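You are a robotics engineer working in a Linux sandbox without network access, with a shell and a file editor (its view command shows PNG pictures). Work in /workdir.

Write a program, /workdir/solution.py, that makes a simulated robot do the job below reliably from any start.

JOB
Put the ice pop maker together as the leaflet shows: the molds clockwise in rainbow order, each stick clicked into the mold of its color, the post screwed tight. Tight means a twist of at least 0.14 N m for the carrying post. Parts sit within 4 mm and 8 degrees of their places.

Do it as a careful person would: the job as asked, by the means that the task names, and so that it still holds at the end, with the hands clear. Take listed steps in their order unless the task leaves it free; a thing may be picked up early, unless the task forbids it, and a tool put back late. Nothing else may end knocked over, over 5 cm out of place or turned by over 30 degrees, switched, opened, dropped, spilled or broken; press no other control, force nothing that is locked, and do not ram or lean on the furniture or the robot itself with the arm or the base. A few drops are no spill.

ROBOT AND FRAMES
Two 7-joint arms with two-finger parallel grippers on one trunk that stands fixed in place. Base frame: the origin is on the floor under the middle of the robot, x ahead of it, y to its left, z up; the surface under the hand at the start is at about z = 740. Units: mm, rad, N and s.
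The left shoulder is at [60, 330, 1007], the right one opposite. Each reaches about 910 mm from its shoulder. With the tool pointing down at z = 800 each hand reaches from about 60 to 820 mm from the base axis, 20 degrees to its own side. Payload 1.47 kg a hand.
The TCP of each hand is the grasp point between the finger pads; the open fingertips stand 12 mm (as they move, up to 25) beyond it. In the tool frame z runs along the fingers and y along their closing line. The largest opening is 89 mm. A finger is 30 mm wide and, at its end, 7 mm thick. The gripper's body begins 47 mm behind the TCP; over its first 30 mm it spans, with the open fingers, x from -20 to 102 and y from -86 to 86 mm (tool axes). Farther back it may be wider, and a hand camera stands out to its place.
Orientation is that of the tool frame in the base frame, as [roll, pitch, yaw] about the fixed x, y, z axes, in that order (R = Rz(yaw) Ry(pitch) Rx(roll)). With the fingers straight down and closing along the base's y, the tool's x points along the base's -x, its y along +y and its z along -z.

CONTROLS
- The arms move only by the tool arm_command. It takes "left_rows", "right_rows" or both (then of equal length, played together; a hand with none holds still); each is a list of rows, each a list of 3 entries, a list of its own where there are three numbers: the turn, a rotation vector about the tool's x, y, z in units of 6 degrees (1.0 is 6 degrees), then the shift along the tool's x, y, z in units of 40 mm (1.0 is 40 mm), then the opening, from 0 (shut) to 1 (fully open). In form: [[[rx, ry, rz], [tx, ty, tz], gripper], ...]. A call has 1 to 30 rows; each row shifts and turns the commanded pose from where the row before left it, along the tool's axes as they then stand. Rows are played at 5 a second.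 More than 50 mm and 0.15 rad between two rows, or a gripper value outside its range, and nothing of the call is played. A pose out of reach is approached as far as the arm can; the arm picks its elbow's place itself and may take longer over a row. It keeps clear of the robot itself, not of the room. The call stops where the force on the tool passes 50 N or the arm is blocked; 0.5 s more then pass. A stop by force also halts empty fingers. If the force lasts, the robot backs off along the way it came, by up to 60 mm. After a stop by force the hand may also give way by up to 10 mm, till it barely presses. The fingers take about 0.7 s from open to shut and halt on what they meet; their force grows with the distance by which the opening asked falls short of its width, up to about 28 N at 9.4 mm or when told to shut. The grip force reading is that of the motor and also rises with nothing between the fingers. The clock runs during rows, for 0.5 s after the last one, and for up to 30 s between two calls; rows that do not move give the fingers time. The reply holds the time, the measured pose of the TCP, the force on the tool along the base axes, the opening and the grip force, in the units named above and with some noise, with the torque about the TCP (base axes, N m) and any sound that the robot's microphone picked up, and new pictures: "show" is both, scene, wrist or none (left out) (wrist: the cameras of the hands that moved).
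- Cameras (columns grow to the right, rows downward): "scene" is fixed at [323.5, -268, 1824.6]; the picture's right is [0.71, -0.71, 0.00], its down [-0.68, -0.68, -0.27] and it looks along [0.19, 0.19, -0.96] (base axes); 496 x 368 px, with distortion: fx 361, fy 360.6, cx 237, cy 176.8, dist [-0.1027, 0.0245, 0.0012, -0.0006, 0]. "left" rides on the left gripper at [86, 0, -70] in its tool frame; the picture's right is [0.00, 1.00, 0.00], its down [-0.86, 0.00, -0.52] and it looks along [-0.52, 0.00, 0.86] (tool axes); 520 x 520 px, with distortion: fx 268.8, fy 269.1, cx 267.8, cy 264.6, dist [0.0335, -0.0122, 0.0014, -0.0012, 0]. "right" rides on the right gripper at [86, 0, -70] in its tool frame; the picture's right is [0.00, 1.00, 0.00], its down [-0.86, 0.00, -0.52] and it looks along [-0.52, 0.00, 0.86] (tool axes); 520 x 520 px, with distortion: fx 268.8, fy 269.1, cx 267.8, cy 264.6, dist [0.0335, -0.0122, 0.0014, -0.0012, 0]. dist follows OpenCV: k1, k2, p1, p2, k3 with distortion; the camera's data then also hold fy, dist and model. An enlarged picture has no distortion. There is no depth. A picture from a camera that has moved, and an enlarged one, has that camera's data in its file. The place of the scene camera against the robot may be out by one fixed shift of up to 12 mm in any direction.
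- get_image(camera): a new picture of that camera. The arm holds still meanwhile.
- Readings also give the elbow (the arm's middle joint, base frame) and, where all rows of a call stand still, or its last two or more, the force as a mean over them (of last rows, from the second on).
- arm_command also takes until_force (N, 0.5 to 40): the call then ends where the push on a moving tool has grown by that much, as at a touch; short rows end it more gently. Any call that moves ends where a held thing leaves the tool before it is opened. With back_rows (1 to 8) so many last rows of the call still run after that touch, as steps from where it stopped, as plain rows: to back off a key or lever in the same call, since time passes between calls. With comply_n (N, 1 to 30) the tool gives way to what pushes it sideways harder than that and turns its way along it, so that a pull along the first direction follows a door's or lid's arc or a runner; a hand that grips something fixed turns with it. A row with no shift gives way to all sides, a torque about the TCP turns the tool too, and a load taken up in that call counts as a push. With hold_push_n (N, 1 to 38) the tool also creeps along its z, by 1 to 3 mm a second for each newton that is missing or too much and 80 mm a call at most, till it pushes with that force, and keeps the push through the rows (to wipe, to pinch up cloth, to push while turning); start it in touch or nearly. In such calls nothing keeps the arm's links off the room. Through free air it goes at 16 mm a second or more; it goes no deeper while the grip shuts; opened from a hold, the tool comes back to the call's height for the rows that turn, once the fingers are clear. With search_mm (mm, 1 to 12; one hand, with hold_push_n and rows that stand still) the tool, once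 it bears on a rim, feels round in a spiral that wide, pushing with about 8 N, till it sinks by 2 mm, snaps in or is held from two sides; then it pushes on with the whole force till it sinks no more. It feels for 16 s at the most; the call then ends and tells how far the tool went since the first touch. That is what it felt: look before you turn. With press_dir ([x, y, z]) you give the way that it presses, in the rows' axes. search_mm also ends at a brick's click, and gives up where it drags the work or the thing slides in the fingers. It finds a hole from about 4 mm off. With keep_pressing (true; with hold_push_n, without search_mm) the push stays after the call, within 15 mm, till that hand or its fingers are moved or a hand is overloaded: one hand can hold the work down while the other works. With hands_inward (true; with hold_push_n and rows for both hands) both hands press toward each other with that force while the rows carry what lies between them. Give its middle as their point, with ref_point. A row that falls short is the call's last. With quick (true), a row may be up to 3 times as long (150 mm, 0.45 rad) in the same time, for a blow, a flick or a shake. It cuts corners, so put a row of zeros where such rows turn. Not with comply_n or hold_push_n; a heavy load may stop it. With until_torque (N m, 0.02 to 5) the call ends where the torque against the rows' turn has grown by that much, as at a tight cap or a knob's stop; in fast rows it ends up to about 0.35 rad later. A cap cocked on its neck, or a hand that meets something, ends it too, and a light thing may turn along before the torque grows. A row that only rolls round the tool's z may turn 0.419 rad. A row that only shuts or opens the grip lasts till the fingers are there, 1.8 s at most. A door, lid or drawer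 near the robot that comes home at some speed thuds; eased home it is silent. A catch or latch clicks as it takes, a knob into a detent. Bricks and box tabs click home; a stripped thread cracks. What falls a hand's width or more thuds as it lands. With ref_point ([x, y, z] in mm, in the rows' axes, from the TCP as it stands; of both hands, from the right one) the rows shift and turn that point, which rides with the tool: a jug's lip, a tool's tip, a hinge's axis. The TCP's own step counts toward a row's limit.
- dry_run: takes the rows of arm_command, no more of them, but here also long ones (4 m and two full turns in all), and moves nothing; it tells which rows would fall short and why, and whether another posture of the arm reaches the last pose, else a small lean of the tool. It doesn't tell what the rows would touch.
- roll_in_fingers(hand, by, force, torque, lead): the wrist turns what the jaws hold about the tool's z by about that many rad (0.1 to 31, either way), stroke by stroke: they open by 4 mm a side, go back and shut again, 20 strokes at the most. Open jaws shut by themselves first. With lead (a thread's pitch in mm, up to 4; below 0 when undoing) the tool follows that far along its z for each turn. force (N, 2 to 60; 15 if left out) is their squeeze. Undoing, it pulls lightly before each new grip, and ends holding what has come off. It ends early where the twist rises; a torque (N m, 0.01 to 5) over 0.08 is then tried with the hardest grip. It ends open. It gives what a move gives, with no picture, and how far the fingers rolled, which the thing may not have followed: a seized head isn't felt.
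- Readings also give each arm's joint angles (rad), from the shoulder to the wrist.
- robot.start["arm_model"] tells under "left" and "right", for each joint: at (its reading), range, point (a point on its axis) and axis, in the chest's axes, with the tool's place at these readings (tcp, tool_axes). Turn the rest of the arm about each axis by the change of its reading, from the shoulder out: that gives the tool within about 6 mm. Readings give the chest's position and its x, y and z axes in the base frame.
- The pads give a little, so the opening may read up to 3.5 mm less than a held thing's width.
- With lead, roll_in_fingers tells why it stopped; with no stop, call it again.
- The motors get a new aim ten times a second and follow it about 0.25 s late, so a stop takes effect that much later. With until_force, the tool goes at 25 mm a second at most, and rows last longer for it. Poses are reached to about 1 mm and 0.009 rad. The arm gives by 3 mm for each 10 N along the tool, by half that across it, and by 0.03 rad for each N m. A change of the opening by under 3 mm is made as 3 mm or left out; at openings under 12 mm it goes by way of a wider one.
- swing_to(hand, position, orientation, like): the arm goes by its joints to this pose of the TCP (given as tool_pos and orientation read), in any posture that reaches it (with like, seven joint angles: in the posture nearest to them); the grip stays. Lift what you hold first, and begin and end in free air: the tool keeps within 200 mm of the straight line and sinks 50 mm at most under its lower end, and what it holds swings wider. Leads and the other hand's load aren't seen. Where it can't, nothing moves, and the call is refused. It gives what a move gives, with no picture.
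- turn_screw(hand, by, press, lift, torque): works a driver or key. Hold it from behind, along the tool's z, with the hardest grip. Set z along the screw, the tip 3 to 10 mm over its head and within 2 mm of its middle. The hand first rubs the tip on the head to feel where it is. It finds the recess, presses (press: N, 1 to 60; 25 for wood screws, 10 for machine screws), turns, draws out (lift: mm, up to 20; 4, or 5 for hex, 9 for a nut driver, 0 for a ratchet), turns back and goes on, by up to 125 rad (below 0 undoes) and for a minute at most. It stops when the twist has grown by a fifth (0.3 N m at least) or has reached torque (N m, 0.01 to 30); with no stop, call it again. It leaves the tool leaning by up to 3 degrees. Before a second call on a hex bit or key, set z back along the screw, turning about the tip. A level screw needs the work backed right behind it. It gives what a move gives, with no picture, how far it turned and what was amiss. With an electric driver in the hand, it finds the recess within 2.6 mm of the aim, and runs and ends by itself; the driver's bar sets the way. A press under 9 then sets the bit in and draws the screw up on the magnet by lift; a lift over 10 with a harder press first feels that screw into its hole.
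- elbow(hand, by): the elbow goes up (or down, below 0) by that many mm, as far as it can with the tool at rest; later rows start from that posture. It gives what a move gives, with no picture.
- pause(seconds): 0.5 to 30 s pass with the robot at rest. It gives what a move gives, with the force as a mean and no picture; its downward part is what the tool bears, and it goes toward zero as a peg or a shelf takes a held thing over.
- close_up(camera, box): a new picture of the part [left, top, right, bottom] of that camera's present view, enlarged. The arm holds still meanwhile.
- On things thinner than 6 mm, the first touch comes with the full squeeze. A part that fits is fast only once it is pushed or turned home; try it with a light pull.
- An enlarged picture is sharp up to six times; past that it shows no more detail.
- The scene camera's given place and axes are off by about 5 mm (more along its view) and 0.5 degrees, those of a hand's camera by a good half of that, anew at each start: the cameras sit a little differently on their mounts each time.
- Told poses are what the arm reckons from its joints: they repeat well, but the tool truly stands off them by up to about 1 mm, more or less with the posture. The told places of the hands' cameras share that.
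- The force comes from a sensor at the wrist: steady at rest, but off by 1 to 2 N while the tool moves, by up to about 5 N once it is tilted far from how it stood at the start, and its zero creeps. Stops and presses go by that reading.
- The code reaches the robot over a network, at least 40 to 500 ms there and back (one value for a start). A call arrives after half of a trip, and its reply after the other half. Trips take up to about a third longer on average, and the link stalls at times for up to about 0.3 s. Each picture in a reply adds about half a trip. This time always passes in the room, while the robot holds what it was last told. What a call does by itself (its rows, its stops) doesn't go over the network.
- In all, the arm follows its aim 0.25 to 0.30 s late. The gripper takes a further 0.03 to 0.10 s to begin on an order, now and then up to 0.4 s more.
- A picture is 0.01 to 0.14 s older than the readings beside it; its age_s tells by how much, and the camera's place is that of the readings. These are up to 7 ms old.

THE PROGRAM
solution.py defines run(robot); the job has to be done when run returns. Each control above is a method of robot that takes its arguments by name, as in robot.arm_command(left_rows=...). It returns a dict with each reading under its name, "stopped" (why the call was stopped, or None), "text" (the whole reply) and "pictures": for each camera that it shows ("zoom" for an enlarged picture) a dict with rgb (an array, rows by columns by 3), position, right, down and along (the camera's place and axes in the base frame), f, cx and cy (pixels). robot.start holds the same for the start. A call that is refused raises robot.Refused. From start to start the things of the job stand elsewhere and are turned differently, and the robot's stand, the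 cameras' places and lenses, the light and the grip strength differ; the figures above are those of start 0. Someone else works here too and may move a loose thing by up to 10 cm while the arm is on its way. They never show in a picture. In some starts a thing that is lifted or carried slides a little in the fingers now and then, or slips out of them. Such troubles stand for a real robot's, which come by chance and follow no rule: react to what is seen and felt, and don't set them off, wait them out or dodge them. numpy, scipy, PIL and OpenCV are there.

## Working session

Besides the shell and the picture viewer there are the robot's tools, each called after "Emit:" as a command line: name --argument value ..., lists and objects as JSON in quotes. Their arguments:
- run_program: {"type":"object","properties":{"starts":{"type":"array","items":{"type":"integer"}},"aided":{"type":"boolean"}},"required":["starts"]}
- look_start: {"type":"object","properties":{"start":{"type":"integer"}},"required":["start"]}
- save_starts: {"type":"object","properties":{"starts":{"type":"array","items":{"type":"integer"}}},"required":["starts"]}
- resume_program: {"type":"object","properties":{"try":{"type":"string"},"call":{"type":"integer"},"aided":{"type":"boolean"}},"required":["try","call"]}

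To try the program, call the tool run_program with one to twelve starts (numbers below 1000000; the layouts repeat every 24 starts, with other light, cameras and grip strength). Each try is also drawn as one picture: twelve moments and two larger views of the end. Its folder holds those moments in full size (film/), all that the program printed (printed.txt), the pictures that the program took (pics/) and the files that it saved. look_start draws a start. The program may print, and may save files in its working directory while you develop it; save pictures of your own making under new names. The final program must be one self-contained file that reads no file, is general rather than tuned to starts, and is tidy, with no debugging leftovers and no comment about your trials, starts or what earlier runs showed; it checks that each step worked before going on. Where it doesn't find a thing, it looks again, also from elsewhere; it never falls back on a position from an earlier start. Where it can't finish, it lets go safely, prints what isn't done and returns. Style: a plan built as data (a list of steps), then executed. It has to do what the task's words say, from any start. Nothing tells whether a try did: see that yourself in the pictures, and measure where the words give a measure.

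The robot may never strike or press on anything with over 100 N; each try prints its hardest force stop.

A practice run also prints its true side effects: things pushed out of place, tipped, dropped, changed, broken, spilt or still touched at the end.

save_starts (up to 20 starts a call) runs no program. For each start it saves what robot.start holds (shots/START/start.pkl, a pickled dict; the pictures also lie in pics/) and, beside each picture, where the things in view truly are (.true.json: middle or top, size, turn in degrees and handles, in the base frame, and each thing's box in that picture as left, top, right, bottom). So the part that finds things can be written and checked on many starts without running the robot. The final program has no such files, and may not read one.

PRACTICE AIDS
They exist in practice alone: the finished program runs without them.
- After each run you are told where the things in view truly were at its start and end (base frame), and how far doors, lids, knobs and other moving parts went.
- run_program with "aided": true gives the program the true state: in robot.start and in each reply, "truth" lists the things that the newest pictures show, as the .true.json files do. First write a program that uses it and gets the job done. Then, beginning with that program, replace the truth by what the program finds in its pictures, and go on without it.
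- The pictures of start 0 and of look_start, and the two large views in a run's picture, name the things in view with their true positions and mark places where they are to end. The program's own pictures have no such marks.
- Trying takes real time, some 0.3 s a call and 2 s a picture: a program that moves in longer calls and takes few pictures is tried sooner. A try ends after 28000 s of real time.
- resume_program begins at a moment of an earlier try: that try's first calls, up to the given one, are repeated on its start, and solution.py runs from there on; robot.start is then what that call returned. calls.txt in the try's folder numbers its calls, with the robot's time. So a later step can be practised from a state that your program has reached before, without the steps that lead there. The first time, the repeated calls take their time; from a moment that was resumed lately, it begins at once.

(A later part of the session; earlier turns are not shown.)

```bash
cd /workdir; cat dev/src/70_job.py dev/src/80_plan.py
```

```text
# ---------------------------------------------------------------- handling the things

THREAD_PITCH, TIGHT, KNOB_OPENING, CLICK_FORCE = 2.0, 0.2, 44.0, 40.0
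# Heights over the seat: from where a part goes down slowly, and below which it is past the rim.
DESCENT = {POST: (15, 9.3), MOLD: (5, 4), STICK: (11, 3.3)}


class Job(Planner):
    """The skills of which the job is made."""

    def __init__(self, robot):
        super().__init__(robot)
        self.stand_in_doubt = True

    def approach(self, hand, T):
        """Goes on to a pose, feeling for anything in the way."""
        if self.glide(hand, T, 6, until_force=6)['stopped']:
            if apart(hand.pose, T)[0] > 3.5:
                self.glide(hand, hand.pose @ shift(z=-50))
                raise Trouble(f'the {hand.name} hand touched something on its way')
            self.glide(hand, hand.pose @ shift(z=-0.8))

    def close_on(self, hand, thing, grip):
        self.set_fingers(hand, 0)
        if not max(grip.width - 6, 0.3) < hand.gap < grip.width + 5:
            self.let_go(hand, grip.opening)
            raise Trouble(f'the {hand.name} hand missed the {thing.name}')
        hand.held, hand.grip, hand.width = thing, inv(thing.pose) @ hand.pose, grip.width

    def let_go(self, hand, opening=None):
        """Opens a little and draws the hand back along its fingers."""
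        hand.held = None
        self.set_fingers(hand, opening or max(hand.width + 10, 13))
        self.back_off(hand, BACK)

    def notice_loss(self, hand):
        """Tells whether the hand has lost its part, which is then taken to lie below it."""
        if hand.held in self.parts and hand.gap < max(hand.width - 6, 0.3):
            part, hand.held = hand.held, None
            part.pose = shift(z=TABLE_Z + 20 - part.pose[2, 3]) @ part.pose
            return True
        return False

    def check_hold(self, hand):
        part = hand.held
        if self.notice_loss(hand):
            raise Trouble(f'the {part.name} slipped out of the {hand.name} hand')

    def behold(self, hand, lookers, over_stand=False):
        """Makes sure that the hand still has its part, and sees how it sits in the fingers. Gives the views."""
        self.check_hold(hand)
        focus = np.vstack([hand.held.points, self.stand.points]) if over_stand else hand.held.points
        views = [self.look(looker, focus) for looker in lookers]
        if over_stand and not self.follow_stand(views):
            raise Trouble('the stand is not where it was')
        if not self.measure_grip(hand, views):
            raise Trouble(f'the {hand.held.name} is not seen in the {hand.name} hand')
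        return views

    def still_there(self, hand, thing):
        """Looks whether a thing is where it was seen; where the camera is too low or blocked, it is taken to be."""
        before, view = thing.pose, self.look(hand)
        if view.pose[2, 3] < TABLE_Z + 75:
            return True
        self.notice_changes(view)
        in_sight = view.shows(placed(before, thing.shape.points), self.screens(thing)).mean() > 0.4
        return thing.pose is before and not (in_sight and self.shown(thing, view) < POOR)

    def take(self, hand, thing, grip):
        """Grips a thing where it was seen, looking on the way whether it is still there."""
        T = thing.pose @ grip.tool
        self.shunned.append(T)
        self.go(hand, T @ WAY_IN[-1])
        self.set_fingers(hand, grip.opening)
        if not self.still_there(hand, thing):
            raise Trouble(f'the {thing.name} is not where it was')
        self.approach(hand, T)
        if not self.still_there(hand, thing):
            self.glide(hand, T @ WAY_IN[-1], 15)
            raise Trouble(f'the {thing.name} is not where it was')
        self.close_on(hand, thing, grip)
        self.shunned.pop()

    def pick(self, part):
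        self.locate(part)
        self.ready_stand()
        hand, grip = self.choose_pick(part)
        self.park(hand.other)
        self.take(hand, part, grip)
        hand.grip = grip.tool
        self.glide(hand, WAY_UP[-1] @ hand.pose, 15)
        return hand

    def pass_on(self, giver, grip, meeting):
        """Hands a part over in the air and gives the hand that has it then."""
        part, taker = giver.held, giver.other
        self.park(taker)
        self.go(giver, meeting @ giver.grip)
        self.check_hold(giver)
        if not self.travel(taker, meeting @ grip.tool @ shift(z=-BACK - 30)):
            self.go(taker, meeting @ grip.tool @ WAY_IN[-1])
        self.set_fingers(taker, max(grip.opening, 60))
        planned = part.pose
        self.behold(giver, self.hands)
        if apart(planned, part.pose)[0] > 15 or not self.passes(Grip(giver.grip, giver.width), [grip]):
            self.park(taker)
            return giver
        taker.opening = grip.opening
        self.glide(taker, part.pose @ grip.tool @ WAY_IN[-1], still=3)
        self.approach(taker, part.pose @ grip.tool)
        self.close_on(taker, part, grip)
        self.let_go(giver)
        giver.opening = FULL_GAP
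        self.back_off(giver, 30, still=2)
        self.behold(taker, self.hands)
        self.park(giver)
        return taker

    def fetch(self, part):
        """Gets the part into a hand that can set it in, and gives that hand."""
        hand = next((hand for hand in self.hands if hand.held is part), None) or self.pick(part)
        self.check_hold(hand)
        self.ready_stand()
        for _ in range(5):
            cost, step = self.route(hand, part, Grip(hand.grip, hand.width), 2, {})
            if step is None:
                break
            hand = self.pass_on(hand, *step)
        if step is not None or cost == np.inf:
            self.put_down(hand)
            raise Trouble(f'the {part.name} could not be set in from that hold')
        return hand

    def put_down(self, hand):
        self.park(hand.other)
        spot = next((T for T in self.free_spots(hand)[:12] if self.travel(hand, shift(z=60) @ T)), None)
        if spot is None:
            raise Trouble(f'there is no room to put the {hand.held.name} down')
        self.glide(hand, spot, 4, until_force=4)
        self.let_go(hand)

    def ready_stand(self):
        """Makes sure of where the stand is, and slides it to where both hands reach every pocket and can steady it."""
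        if not self.stand_in_doubt:
            return
        free = [hand for hand in self.hands if not hand.held]
        self.locate_stand(min(free, key=lambda hand: hand is not self.nearer_hand(self.stand)))
        handle = self.post if self.post.done else self.stand
        options = self.all_picks(free, handle)[:40]
        for enough, move in itertools.product((all, any), self.stand_moves()):
            if self.post.done or enough(self.steadying_grips(hand, move, 4) for hand in free):
                stays = np.allclose(move, np.eye(4))
                if stays or any(self.slide_stand(hand, handle, grip, move) for grip, hand in options):
                    break
        self.stand_in_doubt = False

    def slide_stand(self, hand, handle, grip, move):
        """Moves the stand over the table with this grip. Tells whether the grip was fit for it."""
        before, things = self.stand.pose, self.clutter(self.stand, *self.riders())
        tool, waiting = handle.pose @ grip.tool, hand.other.boxes_at(hand.other.rest)
        path = np.array([between(tool, move @ tool, share) for share in np.linspace(0, 1, 8)])
        path = np.vstack([path, path[-1] @ WAY_IN])[None]
        if clearance([grip], path, things)[0] < 5 or not self.reachable(hand, path, things + waiting)[0]:
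            return False
        self.park(hand.other)
        self.take(hand, handle, grip)
        start = hand.pose
        self.glide(hand, shift(z=3 * (handle is self.post)) @ move @ start, 10, until_force=12)
        self.glide(hand, shift(z=start[2, 3] - hand.pose[2, 3]) @ hand.pose)
        self.note_stand(hand.pose @ inv(start) @ before)
        self.let_go(hand)
        self.locate_stand(hand)
        return True

    def bring_over_seat(self, hand):
        """Carries the held part to above its seat, and gives its turn there."""
        part = hand.held
        if not hand.other.held:
            self.park(hand.other)
        above = shift(z=HOVER[part.shape]) @ self.stand.pose @ part.seat
        for _, spin in self.settings(hand, part, [Grip(hand.grip, hand.width)]):
            if self.travel(hand, above @ turn('z', spin) @ hand.grip):
                self.check_hold(hand)
                return turn('z', spin)
        raise Trouble(f'the {part.name} cannot be brought over its seat')

    def watchers(self, hand):
        """Lets the other camera watch the held part from the side, if it can. Gives the hands that watch."""
        part, down = hand.held, shift(z=-HOVER[hand.held.shape])
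        points = np.vstack([part.points, placed(shift(z=-35), part.points)])
        points = points[points[:, 2] < part.pose[2, 3]]
        screens = self.screens(part) + hand.arm_boxes() + hand.arm_boxes(BODY).at(down)
        other, depth = hand.other, unit(hand.pose[:3, 0] * (1, 1, 0))
        if other.held or self.find_view(other, points, 260, [self.look(hand)], screens, None, 0, 1.35, depth):
            return [hand, other]
        return [hand]

    def line_up(self, hand, spin, lookers):
        """Lines the held part up over its seat, and gives the tool's pose for the seat."""
        part = hand.held
        for _ in range(4):
            views = self.behold(hand, lookers, over_stand=True)
            if not self.settings(hand, part, [Grip(hand.grip, hand.width)]):
                raise Trouble(f'the {part.name} has slid in the fingers')
            seat = self.place_for(part, views) @ spin @ hand.grip
            above = shift(z=HOVER[part.shape]) @ seat
            distance, angle = apart(hand.pose, above)
            self.glide(hand, above, 8)
            if distance < 6 and angle < 0.08:
                return seat
        raise Trouble(f'the {part.name} does not hold still in the fingers')

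    def lower(self, hand, seat):
        """Lowers the held part till it touches, slowly at the last. Gives the rest of the way to its seat."""
        if not self.glide(hand, shift(z=DESCENT[hand.held.shape][0]) @ seat, 3, until_force=5)['stopped']:
            self.glide(hand, shift(z=-8) @ seat, 1.5, until_force=4)
        self.check_hold(hand)
        return (hand.pose - seat)[2, 3]

    def feel_way_in(self, hand, seat):
        """Feels round for the opening, where the part has landed on its rim."""
        down = (hand.pose[:3, :3].T @ -UP).tolist()
        self.play(hand, [[[0, 0, 0], [0, 0, 0]]] * 3, hold_push_n=8, search_mm=4, press_dir=down)
        return (hand.pose - seat)[2, 3]

    def set_in(self, hand):
        """Sets the held part into its seat, as far as it goes without force. Gives the hands that watch."""
        part, spin = hand.held, self.bring_over_seat(hand)
        lookers = self.watchers(hand)
        seat, home = self.line_up(hand, spin, lookers), DESCENT[part.shape][1]
        if self.lower(hand, seat) > home and self.feel_way_in(hand, seat) > home + 1:
            raise Trouble(f'the {part.name} caught on a rim')
        return lookers

    def leave_in_seat(self, hand, part, lookers=()):
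        """Lets go and looks whether the part sits as it should, first with the cameras that already see it well."""
        self.let_go(hand)
        self.set_fingers(hand, 75)
        part.seated = True
        self.note_stand(self.stand.pose)
        views = [self.look(looker, np.vstack([part.points, self.stand.points])) for looker in lookers]
        if not (views and self.follow_stand(views) and self.check_seat(part, views)):
            views = joined(self.locate_stand(looker) for looker in self.hands)
            if not self.check_seat(part, views):
                raise Trouble(f'the {part.name} does not sit in its place')

    def hold_stand(self, hand):
        """Takes hold of the stand from the side, out of the way of the hand that turns the post."""
        self.locate_stand(hand)
        for grip in self.steadying_grips(hand)[:8]:
            if self.travel(hand, self.stand.pose @ grip.tool @ WAY_IN[-1]):
                return self.take(hand, self.stand, grip)
        raise Trouble('the stand cannot be held')

    def start_post(self):
        """Sets the post on the stud of the steadied stand, and gives the hand that has its knob."""
        hand = self.fetch(self.post)
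        self.park(hand)
        self.hold_stand(hand.other)
        self.set_in(hand)
        self.post.seated = True
        return hand

    def retake_post(self):
        """Steadies the stand and grips the knob of the post that already stands on its stud."""
        self.ready_stand()
        hand = next((hand for hand in self.hands[::-1] if self.steadying_grips(hand.other)), self.right)
        self.hold_stand(hand.other)
        for grip, spin in self.settings(hand, self.post, TOP_GRIPS[POST][:1])[:1]:
            self.take(hand, self.post, Grip(shift(z=3) @ turn('z', spin) @ grip.tool, grip.width))
        if hand.held is not self.post:
            raise Trouble("the post's knob cannot be reached")
        return hand

    def post_is_down(self, hand):
        """Touches the knob from above with shut fingers, to feel whether the post has gone all the way down."""
        top = frame(-UP, hand.pose[:3, 0], placed(self.stand.pose @ self.post.seat, (0, 0, 74 + tip_reach(0))))
        self.glide(hand, shift(z=18) @ top)
        self.set_fingers(hand, 0)
        self.glide(hand, shift(z=-6) @ top, 1.5, until_force=3)
        height = (hand.pose - top)[2, 3]
        self.glide(hand, shift(z=30) @ top)
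        return height < 3.2

    def screw_post(self, post):
        """Turns the post down, stroke by stroke on the side away from the steadying hand, till the twist is reached.

        A post that was started before is first turned back by a stroke, in case it is cocked."""
        again = post.seated
        hand = self.retake_post() if again else self.start_post()
        knob = placed(post.pose, (0, 0, 62))
        start = frame(-UP, hand.pose[:3, 0], (knob[0], knob[1], hand.pose[2, 3]))
        hand.held, tight = None, False
        if again or apart(hand.pose, start)[1] > 0.04:
            self.set_fingers(hand, KNOB_OPENING)
            if again:
                self.glide(hand, start @ turn('z', STROKE))
                self.set_fingers(hand, 0)
            self.glide(hand, start, 5)
        for _ in range(18):
            reply = self.call('roll_in_fingers', hand=hand.name, by=STROKE, lead=THREAD_PITCH, torque=TIGHT)
            hand.opening = hand.gap
            if reply['stopped']:
                tight = 'torque asked' in reply['stopped']
                break
            start[2, 3] -= THREAD_PITCH * STROKE / (2 * np.pi) * (start[2, 3] - self.stand.pose[2, 3] > 165)
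            self.glide(hand, start)
        self.set_fingers(hand, KNOB_OPENING)
        down = self.post_is_down(hand)
        self.park(hand)
        self.leave_in_seat(hand.other, post)
        if not (tight and down):
            raise Trouble('the post is not screwed home')

    def place_mold(self, mold):
        hand = self.fetch(mold)
        self.leave_in_seat(hand, mold, self.set_in(hand))

    def place_stick(self, stick):
        """Sets a stick into its mold and presses ever harder till it clicks; a stick that does not is set in anew."""
        hand, snaps = self.fetch(stick), self.snaps
        lookers = self.set_in(hand)
        for _ in range(16):
            if self.snaps > snaps or hand.force[2] > CLICK_FORCE:
                break
            if self.glide(hand, shift(z=-3.5) @ hand.pose, still=1)['stopped']:
                break
        for _ in range(4):
            if hand.force[2] > 5:
                self.glide(hand, shift(z=1 + 0.4 * hand.force[2]) @ hand.pose)
        if self.snaps == snaps:
            raise Trouble(f'the {stick.name} did not click')
        self.leave_in_seat(hand, stick, lookers)

    def recover(self, unload):
        """After a trouble: sees what is still held, and gets the hands into free air.

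        A loose part stays in its hand unless it is to be put down."""
        self.stand_in_doubt = True
        for hand in sorted(self.hands, key=lambda hand: hand.held is self.stand):
            if hand.held is self.stand or hand.held and hand.held.seated:
                self.let_go(hand)
                self.note_stand(self.stand.pose)
            self.notice_loss(hand)
            cramped = self.room(hand, hand.joints) < 10
            if cramped and hand.held:
                self.glide(hand, shift(z=70) @ hand.pose, 15)
            elif cramped:
                self.back_off(hand, 50)
        order = sorted(self.hands, key=lambda hand: hand.held is not None)
        for _ in range(3):
            stuck = [hand for hand in order if not self.withdraw(hand)]
            for hand in stuck:
                if not self.withdraw(hand):
                    self.glide(hand, shift(z=40) @ hand.pose, 10, until_force=8)
        for hand in self.hands:
            if hand.held and unload:
                self.put_down(hand)
                self.park(hand)

    def inspect(self):
        """Looks the stand over with both cameras; a part that is not seen in its seat is no longer done."""
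        views = joined(self.locate_stand(hand) for hand in self.hands)
        covered = [mold for mold, stick in zip(self.molds, self.sticks) if stick.seated]
        for part in self.riders():
            if part not in covered:
                part.done &= self.check_seat(part, views)


# ---------------------------------------------------------------- the plan

ROUNDS, TRIES = 3, 6


def make_plan(job):
    """The steps in the leaflet's order, each as (what is to be done, the skill, the part, the parts it rests on)."""
    return ([('screw the post tight', job.screw_post, job.post, [])]
            + [(f'put the {mold.name} in its pocket', job.place_mold, mold, []) for mold in job.molds]
            + [(f'click the {stick.name} into its mold', job.place_stick, stick, [mold])
               for mold, stick in zip(job.molds, job.sticks)])


def attempt(job, title, skill, *arguments):
    """Tries a step a few times, and tells whether it worked."""
    mishaps = Trouble, job.robot.Refused, ValueError  # the last comes of a picture with nothing to fit
    for count in range(1, TRIES + 1):
        try:
            skill(*arguments)
            return True
        except mishaps as trouble:
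            print(f'{title}: {trouble}')
        for _ in range(3):
            try:
                job.recover(unload=count % 2 == 0)
                break
            except mishaps as trouble:
                print(f'getting the hands free: {trouble}')
    return False


def run(robot):
    job = Job(robot)
    plan = make_plan(job)
    if attempt(job, 'find the things', job.survey):
        for _ in range(ROUNDS):
            for title, skill, part, below in plan:
                if not part.done and all(other.done for other in below):
                    part.done = attempt(job, title, skill, part)
            attempt(job, 'look the work over', job.inspect)
            if all(part.done for part in job.parts):
                break
    attempt(job, 'take the hands away', job.recover, True)
    for title, _, part, _ in plan:
        if not part.done:
            print(f'not done: {title}')
```

```bash
cd /workdir; cat dev/main_full.py; cat dev/build.sh; cat dev/ed.py; cut -c1-150 runs/033_start1003/calls.txt | head -30; wc -l runs/033_start1003/calls.txt; ls runs/033_start1003/pics | wc -l
```

```text
_run, _Job, _print = run, Job, print
def print(*a):
    if isinstance(__import__('sys').exc_info()[1], ValueError): log('CRASH', traceback.format_exc()[-1200:])
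    log('TROUBLE', *a); snapshot(DBG['job'], a[0]); DBG['troubles'] = DBG.get('troubles', 0) + ('left the tool' not in a[0])
    if DBG['troubles'] > MOST: raise SystemError('too many troubles')
MOST = 14
def Job(robot):
    DBG['job'] = _Job(robot); return DBG['job']
def _survey(s, r, pre):
    log('survey', '; '.join('%s %s' % (p.name, terr(p)[4:]) for p in s.parts))
wrap(Finder, 'survey', _survey)
for _name in ('find_stand', 'find_leaflet', 'find_boards', 'find_table'):
    def _w(f, name):
        def g(*a):
            r = f(*a)
            log(name, r if name == 'find_table' else ['%.2f %s' % (s, T[:2, 3]) for s, T in (r if name == 'find_boards' else [r])]); return r
        return g
    globals()[_name] = _w(globals()[_name], _name)
_glide = Bench.glide
def glide(self, hand, T, *a, **k):
    r = _glide(self, hand, T, *a, **k)
    if 'heard' in r['text']: log(r['text'][r['text'].index('heard'):].split('\n')[0], hand.force)
    return r
Bench.glide = glide
def run(robot):
    try: _run(robot)
    except SystemError: log('GAVE UP')
    except Exception: _print(traceback.format_exc()[-600:]); log('CRASH', traceback.format_exc()[-1500:])
    log('END', sum(p.done for p in DBG['job'].parts), 'cpu %.0f' % time.process_time(), 'MB', __import__('resource').getrusage(0).ru_maxrss // 1024)
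    dump(DBG['job']); open('log.txt', 'w').write('\n'.join(DBG['log']) + '\n')
#!/bin/bash
# build.sh final | build.sh <extra files...>
cd /workdir
if [ "$1" = final ]; then cat dev/src/*.py > solution.py; else cat dev/src/*.py dev/debug.py "$@" > solution.py; fi
python3 -c "import runpy; runpy.run_path(\"solution.py\")[\"run\"]" && wc -l solution.py
def sub(path, old, new, count=1):
    s = open(path).read()
    assert s.count(old) >= 1, (path, old[:70])
    assert count != 1 or s.count(old) == 1, ('many', path, old[:70])
    open(path, 'w').write(s.replace(old, new))
def method(path, name, new):
    """Replace a whole method (4-space indented def) by new text."""
    import re
    s = open(path).read()
    m = re.search(r'^    def %s\(.*?(?=^    def |^    @|^\S|\Z)' % name, s, re.S | re.M)
    assert m, name
    tail = m.group(0)[len(m.group(0).rstrip('\n')):]
    open(path, 'w').write(s[:m.start()] + (new.strip('\n') + tail if new else '') + s[m.end():])
def function(path, name, new):
    import re
    s = open(path).read()
    m = re.search(r'^def %s\(.*?(?=^\S|\Z)' % name, s, re.S | re.M)
    assert m, name
    tail = m.group(0)[len(m.group(0).rstrip('\n')):]
    open(path, 'w').write(s[:m.start()] + (new.strip('\n') + tail if new else '') + s[m.end():])
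H, R, S, V, M, F, G, J, P = ['/workdir/dev/src/%s.py' % n for n in ('00_head', '10_robot', '20_shapes', '30_vision', '40_motion', '50_finding', '60_grips', '70_job', '80_plan')]
1 1.5 s swing_to
2 5.5 s swing_to
3 8.4 s swing_to
4 9.7 s swing_to
5 10.0 s get_image
6 12.8 s swing_to
7 13.1 s get_image
8 16.2 s swing_to
9 16.5 s get_image
10 20.8 s swing_to
11 21.1 s get_image
12 23.8 s swing_to
13 27.0 s swing_to
14 27.3 s get_image
15 31.2 s swing_to
16 31.6 s get_image
17 35.2 s swing_to
18 35.5 s get_image
19 37.9 s swing_to
20 38.2 s get_image
21 47.0 s swing_to
22 47.3 s close_up
23 51.2 s swing_to
24 51.5 s close_up
25 55.0 s swing_to
26 55.3 s close_up
27 60.2 s swing_to
28 60.5 s close_up
29 62.0 s swing_to
30 66.5 s swing_to
658 runs/033_start1003/calls.txt
396
```

```bash
cd /workdir; cat dev/src/50_finding.py; dev/build.sh dev/main_full.py
```

```text
# ---------------------------------------------------------------- finding the things

POOR, FAIR, GOOD = 0.27, 0.36, 0.6  # grades of a fit's support
ARM_LEEWAY = (1, 1, 1, 0.001, 0.001, 0.002)
STAND_LEEWAY = (10, 10, 0.001, 1e-5, 1e-5, 0.2)
SLIPS = ([shift(x, 0, z) @ turn('y', a) for x, z in ((0, 0), (9, 0), (-9, 0), (0, 9))
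          for a in (0, 0.15, -0.15, 0.35, -0.35, 0.6, -0.6)] + [turn(axis, a) for axis in 'xz' for a in (0.35, -0.35)])


def fifths(T):
    """The five poses in which the empty stand looks the same."""
    return [T @ turn('z', k * 2 * np.pi / 5) for k in range(5)]


class Finder(Bench):
    """Finds the things and keeps track of them."""

    def __init__(self, robot):
        super().__init__(robot)
        self.overviews = []

    def scan(self, hand, count):
        """Pictures of the hand's half of the table, from other places than before."""
        self.park(hand.other)
        points = np.array([(x, hand.side * y, TABLE_Z + 20) for x in range(390, 920, 65) for y in range(-30, 570, 65)])
        aims = [np.array([x, hand.side * y, TABLE_Z]) for x in (500, 720) for y in (130, 380)]
        for _ in range(count):
            self.go_to_view(hand, points, 400, self.overviews, self.troughs + self.leaflet, aims)
            self.overviews = self.overviews[-7:] + [self.look(hand)]
        return self.overviews[-count:]

    def adjust_camera(self, hand):
        """Learns from views of the stand how the camera sits and what white is to it."""
        stand, views = self.stand, []
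        self.park(hand.other)
        ring = placed(stand.pose, circle(95, 20, 12))
        for distance in (330, 260, 330, 260, 290):
            if self.find_view(hand, ring, distance, views, Boxes(), rolled=0.7):
                views.append(self.look(hand, ring))
        if len(views) < 3:
            raise Trouble(f'the {hand.name} camera cannot get round the stand')
        middle = placed(stand.pose, circle(30, POCKET_FLOOR))
        hand.eye.white = np.mean([np.median(sample(v.tint, v.project(middle)[0][None])[0], 0) for v in views], 0)
        for view in views + self.overviews:
            view.cues.clear()
        screens = self.screens(stand)
        _, T = find_stand(views, screens)
        T = refine(views, STAND, 'white', T, screens, (6, 4, 3, 2, 1.5), ON_TABLE, eye=hand.eye)
        if support(views, STAND, 'white', T, screens) < 0.5:
            hand.eye.mount = np.eye(4)
            raise Trouble('the stand is not seen clearly')
        self.note_stand(max(fifths(T), key=lambda S: S[0, 1]))

    def find_furniture(self, views):
        """Notes the walls, the boards, the leaflet and the cloth. Gives the boards' poses and the poorest support."""
        far, right = find_table(views)
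        (rack_score, rack), (board_score, board) = find_boards(views, Boxes())
        leaflet_score, leaflet = find_leaflet(views, self.stand.boxes.grown(6), far, right)
        self.plates = BOARD.boxes.at(rack) + BOARD.boxes.at(board)
        self.troughs, self.pegs, self.leaflet = TROUGHS.at(rack), PEGS.at(board), LEAFLET.boxes.at(leaflet)
        self.cloth = find_cloth(views, self.leaflet)
        return rack, board, min(rack_score, board_score, leaflet_score), far, right

    def survey(self):
        """Finds the stand, the furniture and the loose parts."""
        views = joined(self.scan(hand, 4) for hand in self.hands)
        score, T = find_stand(views, Boxes())
        if score < 0.2:
            raise Trouble('the stand is not to be seen')
        self.note_stand(T)
        for hand in self.hands[::-1]:
            self.adjust_camera(hand)
        rack, board, score, far, right = self.find_furniture(views)
        if score < POOR:
            views += joined(self.scan(hand, 3) for hand in self.hands)
            rack, board, score, far, right = self.find_furniture(views)
        self.table = TABLE
        self.walls = Boxes.spanning((far, far + 100, -900, 900, 0, 2000), (-500, 1300, right - 100, right, 0, 2000))
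        for part in self.molds + self.sticks + [self.post]:
            self.seek(part, views, (rack if part in self.sticks else board)[:3, 3], 300)

    def note_stand(self, T):
        """Notes where the stand is; it is flat on the table, however a hand that holds it may give."""
        self.stand.pose = T = shift(*T[:2, 3], TABLE_Z) @ turn('z', yaw_of(T))
        for hand in self.hands:
            if hand.held is self.stand:
                hand.grip = inv(T) @ hand.pose
        for part in self.riders():
            part.pose = T @ part.seat

    def seek(self, part, views, near, within):
        """Seeks a loose part in the views and notes its pose if it is found."""
        screens = self.screens(part)
        if part is self.post:
            score, T = find_post(views, screens, near, within)
        else:
            mates = [t.boxes for t in self.parts if t.cue == part.cue and t is not part and t.pose is not None]
            backdrop = sum(mates, self.leaflet + self.cloth.grown(-8))
            score, T = search(views, part.shape, part.cue, screens, backdrop, near, within)
        if score > FAIR:
            part.pose = T
        return score > FAIR

    def shown(self, thing, view):
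        """How well a view bears out the pose that is noted for a thing."""
        return support([view], thing.shape, thing.cue, thing.pose, self.screens(thing), 2.0)

    def notice_changes(self, view):
        """Follows the loose parts that should be in plain sight, but have been moved."""
        for part in self.parts:
            if part.pose is not None and not part.seated and part not in (self.left.held, self.right.held):
                if view.shows(part.points, self.screens(part)).mean() > 0.7 and self.shown(part, view) < POOR:
                    self.seek(part, [view], part.pose[:3, 3], 140)

    def rediscover(self, part):
        """Seeks a part all over the table, first on the side where it belongs."""
        hand = self.right if part in self.sticks else self.left
        for hand in (hand, hand.other):
            if self.seek(part, self.scan(hand, 3), self.stand.pose[:3, 3], 1000):
                return
        raise Trouble(f'the {part.name} is not to be seen')

    def nearer_hand(self, thing):
        return self.left if thing.pose[1, 3] > 0 else self.right

    def locate(self, part):
        """Looks at a loose part from near by till two views agree well on its pose, or three fairly."""
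        taken, views, rivals = [], [], []
        for _ in range(7):
            if part.pose is None:
                self.rediscover(part)
            hand, screens = self.nearer_hand(part), self.screens(part)
            self.park(hand.other)
            self.go_to_view(hand, part.points, 235, taken, screens)
            taken.append(self.look(hand, placed(shift(*part.pose[:3, 3]), circle(0.7 * part.shape.span, 0, 8))))
            views.append(taken[-1])
            starts = lookalikes(part.pose)[:1 if len(views) == 1 else 2 if part is self.post else 3]
            score, T = settle(views, part.shape, part.cue, starts + rivals, screens, (8, 5, 3, 2, 1.5))
            rivals = [T] if score > FAIR else []
            if rivals:
                part.pose = T
            views = [view for view in views if rivals and self.shown(part, view) > FAIR]
            if len(views) >= (2 if score > GOOD else 3):
                return views
            if score < GOOD and not self.seek(part, [self.look(hand)], part.pose[:3, 3], 160) and not rivals:
                part.pose = None
        raise Trouble(f'the {part.name} is not seen clearly')

    def follow_stand(self, views):
        """Fits the stand anew near where it was. Tells whether it is still about there.

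        Each arm is a little off in its own way, so a view by the second camera is brought into line with the first."""
        screens, last, eye = self.screens(self.stand), views[-1], None
        if last.eye is not views[0].eye:
            eye = last.eye = Eye(last.eye.mount, ARM_LEEWAY, last.eye.white)
        T = refine(views, STAND, 'white', self.stand.pose, screens, (7, 4, 3, 2, 1.5), STAND_LEEWAY, eye=eye)
        there = support(views, STAND, 'white', T, screens) > 0.4
        if there:
            self.note_stand(T)
        return there

    def likeness(self, S, views):
        """How well the colours of the molds that are in bear out a pose of the stand; a small turn counts more."""
        molds = sum(support(views, MOLD, mold.cue, S @ mold.seat, Boxes(), 4.0) for mold in self.molds if mold.seated)
        return molds - 0.01 * apart(S, self.stand.pose)[1]

    def locate_stand(self, hand):
        """Looks at the stand with an empty hand; if it was moved, finds it and tells its pockets by their molds."""
        views = []
        self.park(hand.other)
        for _ in range(5):
            ring = placed(self.stand.pose, circle(95, 30, 12))
            self.go_to_view(hand, ring, 300, views, self.clutter(self.stand, *self.parts))
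            views.append(self.look(hand, ring))
            if self.follow_stand(views):
                return views
            views = [self.look(hand)]
            score, T = find_stand(views, self.troughs + self.leaflet)
            if score > 0.25:
                self.note_stand(max(fifths(T), key=lambda S: self.likeness(S, views)))
        raise Trouble('the stand is not seen clearly')

    def measure_grip(self, hand, views):
        """Fits the held part's pose in the fingers, where it may have slid or swung. Tells whether it was seen."""
        part, pads = hand.held, hand.pose @ shift(z=tip_reach(hand.width) - 12)
        screens = self.screens(part)

        def fit(slip, leeway):
            start = pads @ slip @ inv(pads) @ part.pose
            T = refine(views, part.shape, part.cue, start, screens, (6, 4, 3, 2, 1.5, 1), leeway, pads)
            return support(views, part.shape, part.cue, T, screens), T
        score, T = fit(np.eye(4), (5, 0.8, 5, 0.03, 0.12, 0.06))
        if score < GOOD:
            fits = [fit(slip, (8, 2, 8, 0.15, 0.15, 0.15)) for slip in SLIPS]
            score, T = max([(score, T)] + [(other - 0.06, U) for other, U in fits], key=lambda found: found[0])
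        if score > FAIR:
            part.pose, hand.grip = T, inv(T) @ hand.pose
        return score > FAIR

    def place_for(self, part, views):
        """Where a part is to sit. A stick's place goes with its mold, which has some play in its pocket."""
        if part not in self.sticks:
            return self.stand.pose @ part.seat
        mold = self.molds[self.sticks.index(part)]
        screens = self.screens(mold)
        T = refine(views, MOLD, mold.cue, mold.pose, screens, (4, 3, 2, 1.5, 1), (2.5, 2.5, 0.2, 0.005, 0.005, 0.1))
        if support(views, MOLD, mold.cue, T, screens) < POOR:
            raise Trouble(f'the {mold.name} is not seen in its pocket')
        return T @ STICK_IN_MOLD

    def check_seat(self, part, views):
        """Fits a part that was set in, and tells whether it is home. The post is seated once it is on its stud."""
        place = self.stand.pose @ part.seat
        leeway = (1, 1, 4, 0.03, 0.03, 0.001) if part is self.post else (2, 2, 3, 0.04, 0.04, 0.1)
        T = refine(views, part.shape, part.cue, place, self.screens(part), (6, 4, 2, 1.5), leeway)
        distance, angle = apart(T, place)
        upright = support(views, part.shape, part.cue, T, self.screens(part)) > POOR and angle < 0.16
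        part.seated = bool(upright and distance < (10 if part is self.post else 5))
        part.pose = place if part.seated else T
        return part.seated and (T - place)[2, 3] < 4
2078 solution.py
```

Emit:
run_program --starts '[1003]' --aided true

```text
start 1003: the program ran to its end; ended at 1230 s after 598 calls; force stops 0; side effects: none; picture: runs/034_start1003/film.png
truly, at the start (base frame, mm): ice pop stand middle [658.0, 106.0, 757.0], turned 66.0 degrees; red mold middle [716.0, 328.0, 789.0], turned 27.0 degrees; orange mold middle [617.0, 382.0, 789.0], turned -112.0 degrees; yellow mold middle [579.0, 325.0, 789.0], turned -175.0 degrees; green mold middle [655.0, 268.0, 789.0], turned -107.0 degrees; blue mold middle [797.0, 419.0, 760.0], turned 98.0 degrees; red stick middle [522.0, -214.0, 765.0], turned -135.0 degrees; orange stick middle [641.0, -185.0, 765.0], turned -15.0 degrees; yellow stick middle [506.0, -142.0, 757.0], turned -102.0 degrees; green stick middle [626.0, -80.0, 765.0], turned -14.0 degrees; blue stick middle [732.0, -247.0, 766.0], turned 169.0 degrees; carrying post middle [693.0, 512.0, 754.0], turned 89.0 degrees; mold board middle [638.0, 357.0, 750.0], turned -90.0 degrees; stick board middle [633.0, -181.0, 774.0], turned -87.0 degrees; ice pop leaflet middle [911.0, 132.0, 873.0], turned -94.0 degrees
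truly, at the end (base frame, mm): ice pop stand middle [490.0, 77.0, 757.0], turned 95.0 degrees; red mold middle [535.0, 115.0, 788.0], turned -49.0 degrees; orange mold middle [540.0, 46.0, 788.0], turned -122.0 degrees; yellow mold middle [477.0, 18.0, 788.0], turned 167.0 degrees; green mold middle [430.0, 72.0, 788.0], turned 95.0 degrees; blue mold middle [467.0, 131.0, 788.0], turned -157.0 degrees; red stick middle [535.0, 115.0, 823.0], turned 131.0 degrees; orange stick middle [540.0, 46.0, 823.0], turned 58.0 degrees; yellow stick middle [477.0, 18.0, 823.0], turned -14.0 degrees; green stick middle [430.0, 72.0, 823.0], turned -83.0 degrees; blue stick middle [467.0, 131.0, 823.0], turned -155.0 degrees; carrying post middle [490.0, 77.0, 834.0], turned 137.0 degrees
```

```bash
cd /workdir; cat dev/sm.sh; dev/sm.sh 034 200; grep -n -i "green" runs/034_start1003/log.txt | cut -c1-200 | head -20; cat dev/debug.py | head -70
```

```text
#!/bin/bash
# sm.sh RUN : short summary of the logs
for d in $(ls -d /workdir/runs/$1_start* | sort -V); do echo "== ${d##*/} $(grep END $d/log.txt)"; grep -E "TROUBLE|CRASH|GAVE|FELT|NO WATCHER|PUT DOWN|Error|LEANT|NEAR WALL|TIGHT|blocked" $d/log.txt | sed -E 's/TROUBLE (screw|put|click) the ([a-z]+( mold| stick)?)[^:]*:/\2:/; s/the (left|right) arm was stopped.*left the tool.*/SLIP/' | cut -c1-${2:-130}; done
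== 034_start1003 [1230 #598] END 11 cpu 139 MB 304
[1088 #519] blue stick: the left hand touched something on its way
7:[  92 #42] survey post [-0.6  1.3  0.6] tilt 87/87; red mold [0.6 1.8 0. ] tilt 0/0; orange mold [ 0.3  1.4 -0. ] tilt 0/0; yellow mold [ 0.4  1.4 -0. ] tilt 0/0; green mold [0.7 2.  0. ] tilt 0/0; 
53:[ 544 #219] located green mold err [0.4 1.4 0. ] tilt 0/0 ['64:0.77', '65:0.77']
54:[ 544 #219] pick green mold left w46 play7 cost0.0 z30 lean5 tilt 5
60:[ 583 #240] seat green mold True [71, 72] 0.79 [-0.8 -0.1 -0.4] [0.5 0.1 0.8] err [-0.4  1.3  0. ] tilt 0/0
115:[ 960 #453] located green stick err [-0.5 -0.9  0.6] tilt 90/90 ['133:0.75', '134:0.85']
116:[ 960 #453] pick green stick right w14 play7 cost0.5 z-33 lean100 tilt 10
127:[1039 #496] seat green stick True [144, 145] 0.74 [ 0.2  0.3 -0.1] [ 0.2 -0.1  2.3] err [ 1.3  0.7 -0.5] tilt 0/0
158:[1226 #597] seat green stick True [169, 170] 0.67 [ 0.7  1.  -0.4] [-0.4  0.4  1.5] err [ 0.3 -0.6 -0.5] tilt 0/0


# ================= development only
import pickle, time, traceback
np.set_printoptions(precision=1, suppress=True, linewidth=200)
DBG = dict(views=[], truth={}, t=0.0, events=[], n=0)
DBG['log'] = []
def log(*a): DBG['log'].append(' '.join(str(x) for x in ('[%4.0f #%d]' % (DBG['t'], DBG['n']),) + a))
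_call = Bench.call
def call(self, control, **a):
    DBG['n'] += 1
    q0 = {h.name: h.joints for h in self.hands}
    try: r = _call(self, control, **a)
    except self.robot.Refused as e:
        log('REFUSED', control, str(e)[:200]); raise
    DBG['t'] = r.get('time', DBG['t'])
    if r.get('truth'):
        DBG['now'] = {t['name']: t for t in r['truth']}; DBG['truth'].update(DBG['now'])
    if r.get('pictures'): DBG['pic'] = list(r['pictures'].values())[0]
    if r.get('stopped'): log('stopped', control, r['stopped'].replace('the force on the tool changed by as much as was asked; the commanded pose now lies on the row\'s line, as far along as the tool got', 'touch'))
    DBG['reply'] = r
    DBG.setdefault('trace', []).append((DBG['n'], DBG['t'], control, self.left.joints, self.right.joints, max([len(v) for k, v in a.items() if 'rows' in k] + [0])))
    for line in r['text'].split('\n'):
        if 'leant' in line or 'hardest press' in line and line != DBG.get('pressed'): log('LEANT', line[:200]); DBG['pressed'] = line
    if self.plates.halves.size and control in ('arm_command', 'swing_to'):
        g = self.right.chain.links(self.right.joints).gap(self.walls)[0]
        if g < 8: log('NEAR WALL %.0f' % g, control, self.right.joints.round(2).tolist())
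    if control == 'swing_to' and self.plates.halves.size:
        h = getattr(self, a['hand']); G = self.gaps(h, np.linspace(q0[h.name], h.joints, 40))
        for row, name in zip(G[1:3], ('tool', 'links')):
            if row.min() < min(row[0] - 3, row[-1] - 3, 6) or row[-1] < 0: log('TIGHT', h.name, name, row[[0, row.argmin(), -1]])
    if a.get('until_force') == 3: DBG['touch'] = r[[k for k in a if 'rows' in k][0][:-5] + '_tool_pos'][2] - 740 - 168 - tip_reach(0)
    return r
Bench.call = call
_look = Bench.look
def look(self, hand, focus=None):
    v = _look(self, hand, focus); v.id = len(DBG['views'])
    pic = dict(DBG['pic']); pic['rgb'] = cv2.imencode('.jpg', np.asarray(pic['rgb']), [cv2.IMWRITE_JPEG_QUALITY, 97, cv2.IMWRITE_JPEG_SAMPLING_FACTOR, cv2.IMWRITE_JPEG_SAMPLING_FACTOR_444])[1].tobytes()
    DBG['views'].append(dict(hand=hand.name, pic=pic, blind=(v.blind.poses, v.blind.halves), truth=DBG.get('now'), call=DBG['n'], tool=hand.pose,
                             things={t.name: t.pose for t in [self.stand] + self.parts}))
    return v
Bench.look = look
def tname(t): return {'stand': 'ice pop stand', 'post': 'carrying post'}.get(t.name, t.name)
def terr(t, T=None):
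    T = t.pose if T is None else T
    r = DBG['truth'].get(tname(t))
    if r is None or T is None: return '-'
    c = T[:3, 3] + (T[:3, 2] * 17 if t.name == 'stand' else 0)
    return 'err %s tilt %.0f/%d' % (c - r['centre'], np.degrees(np.arccos(np.clip(T[2, 2], -1, 1))), r['tilt'])
def state(b):
    B = lambda x: (x.poses, x.halves)
    return dict(things={t.name: t.pose for t in [b.stand] + b.parts}, eyes={h.name: (h.eye.mount, h.eye.white) for h in b.hands},
                boxes={k: B(getattr(b, k)) for k in ('walls', 'plates', 'troughs', 'pegs', 'leaflet', 'cloth')},
                start={k: v for k, v in b.robot.start.items() if k != 'pictures'})
def dump(b):
    pickle.dump(dict(state(b), views=DBG['views'], truth=DBG['truth'], events=DBG['events'], trace=DBG.get('trace')), open('data.pkl', 'wb'))
def desc(g): return 'w%.0f play%.0f cost%.1f z%.0f lean%.0f' % (g.width, g.play, g.cost, (g.tool @ shift(z=tip_reach(g.width) - 10))[2, 3], np.degrees(np.arccos(np.clip(-g.tool[2, 2], -1, 1))))
def delta(A, B):
    D = inv(A) @ B
    return '%s %s' % (D[:3, 3], np.degrees(Rot.from_matrix(D[:3, :3]).as_rotvec()))
def wrap(cls, name, after, before=None):
    f = getattr(cls, name)
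    def g(self, *a, **k):
        pre = before(self, *a, **k) if before else None
        r = f(self, *a, **k)
        after(self, r, pre, *a, **k)
        return r
    setattr(cls, name, g)
wrap(Finder, 'locate', lambda s, r, pre, p: log('located', p.name, terr(p), ['%d:%.2f' % (v.id, s.shown(p, v)) for v in r]))
wrap(Planner, 'choose_pick', lambda s, r, pre, p: log('pick', p.name, r[0].name, desc(r[1]), 'tilt %.0f' % np.degrees(np.arccos(-(p.pose @ r[1].tool)[2, 2]))))
```

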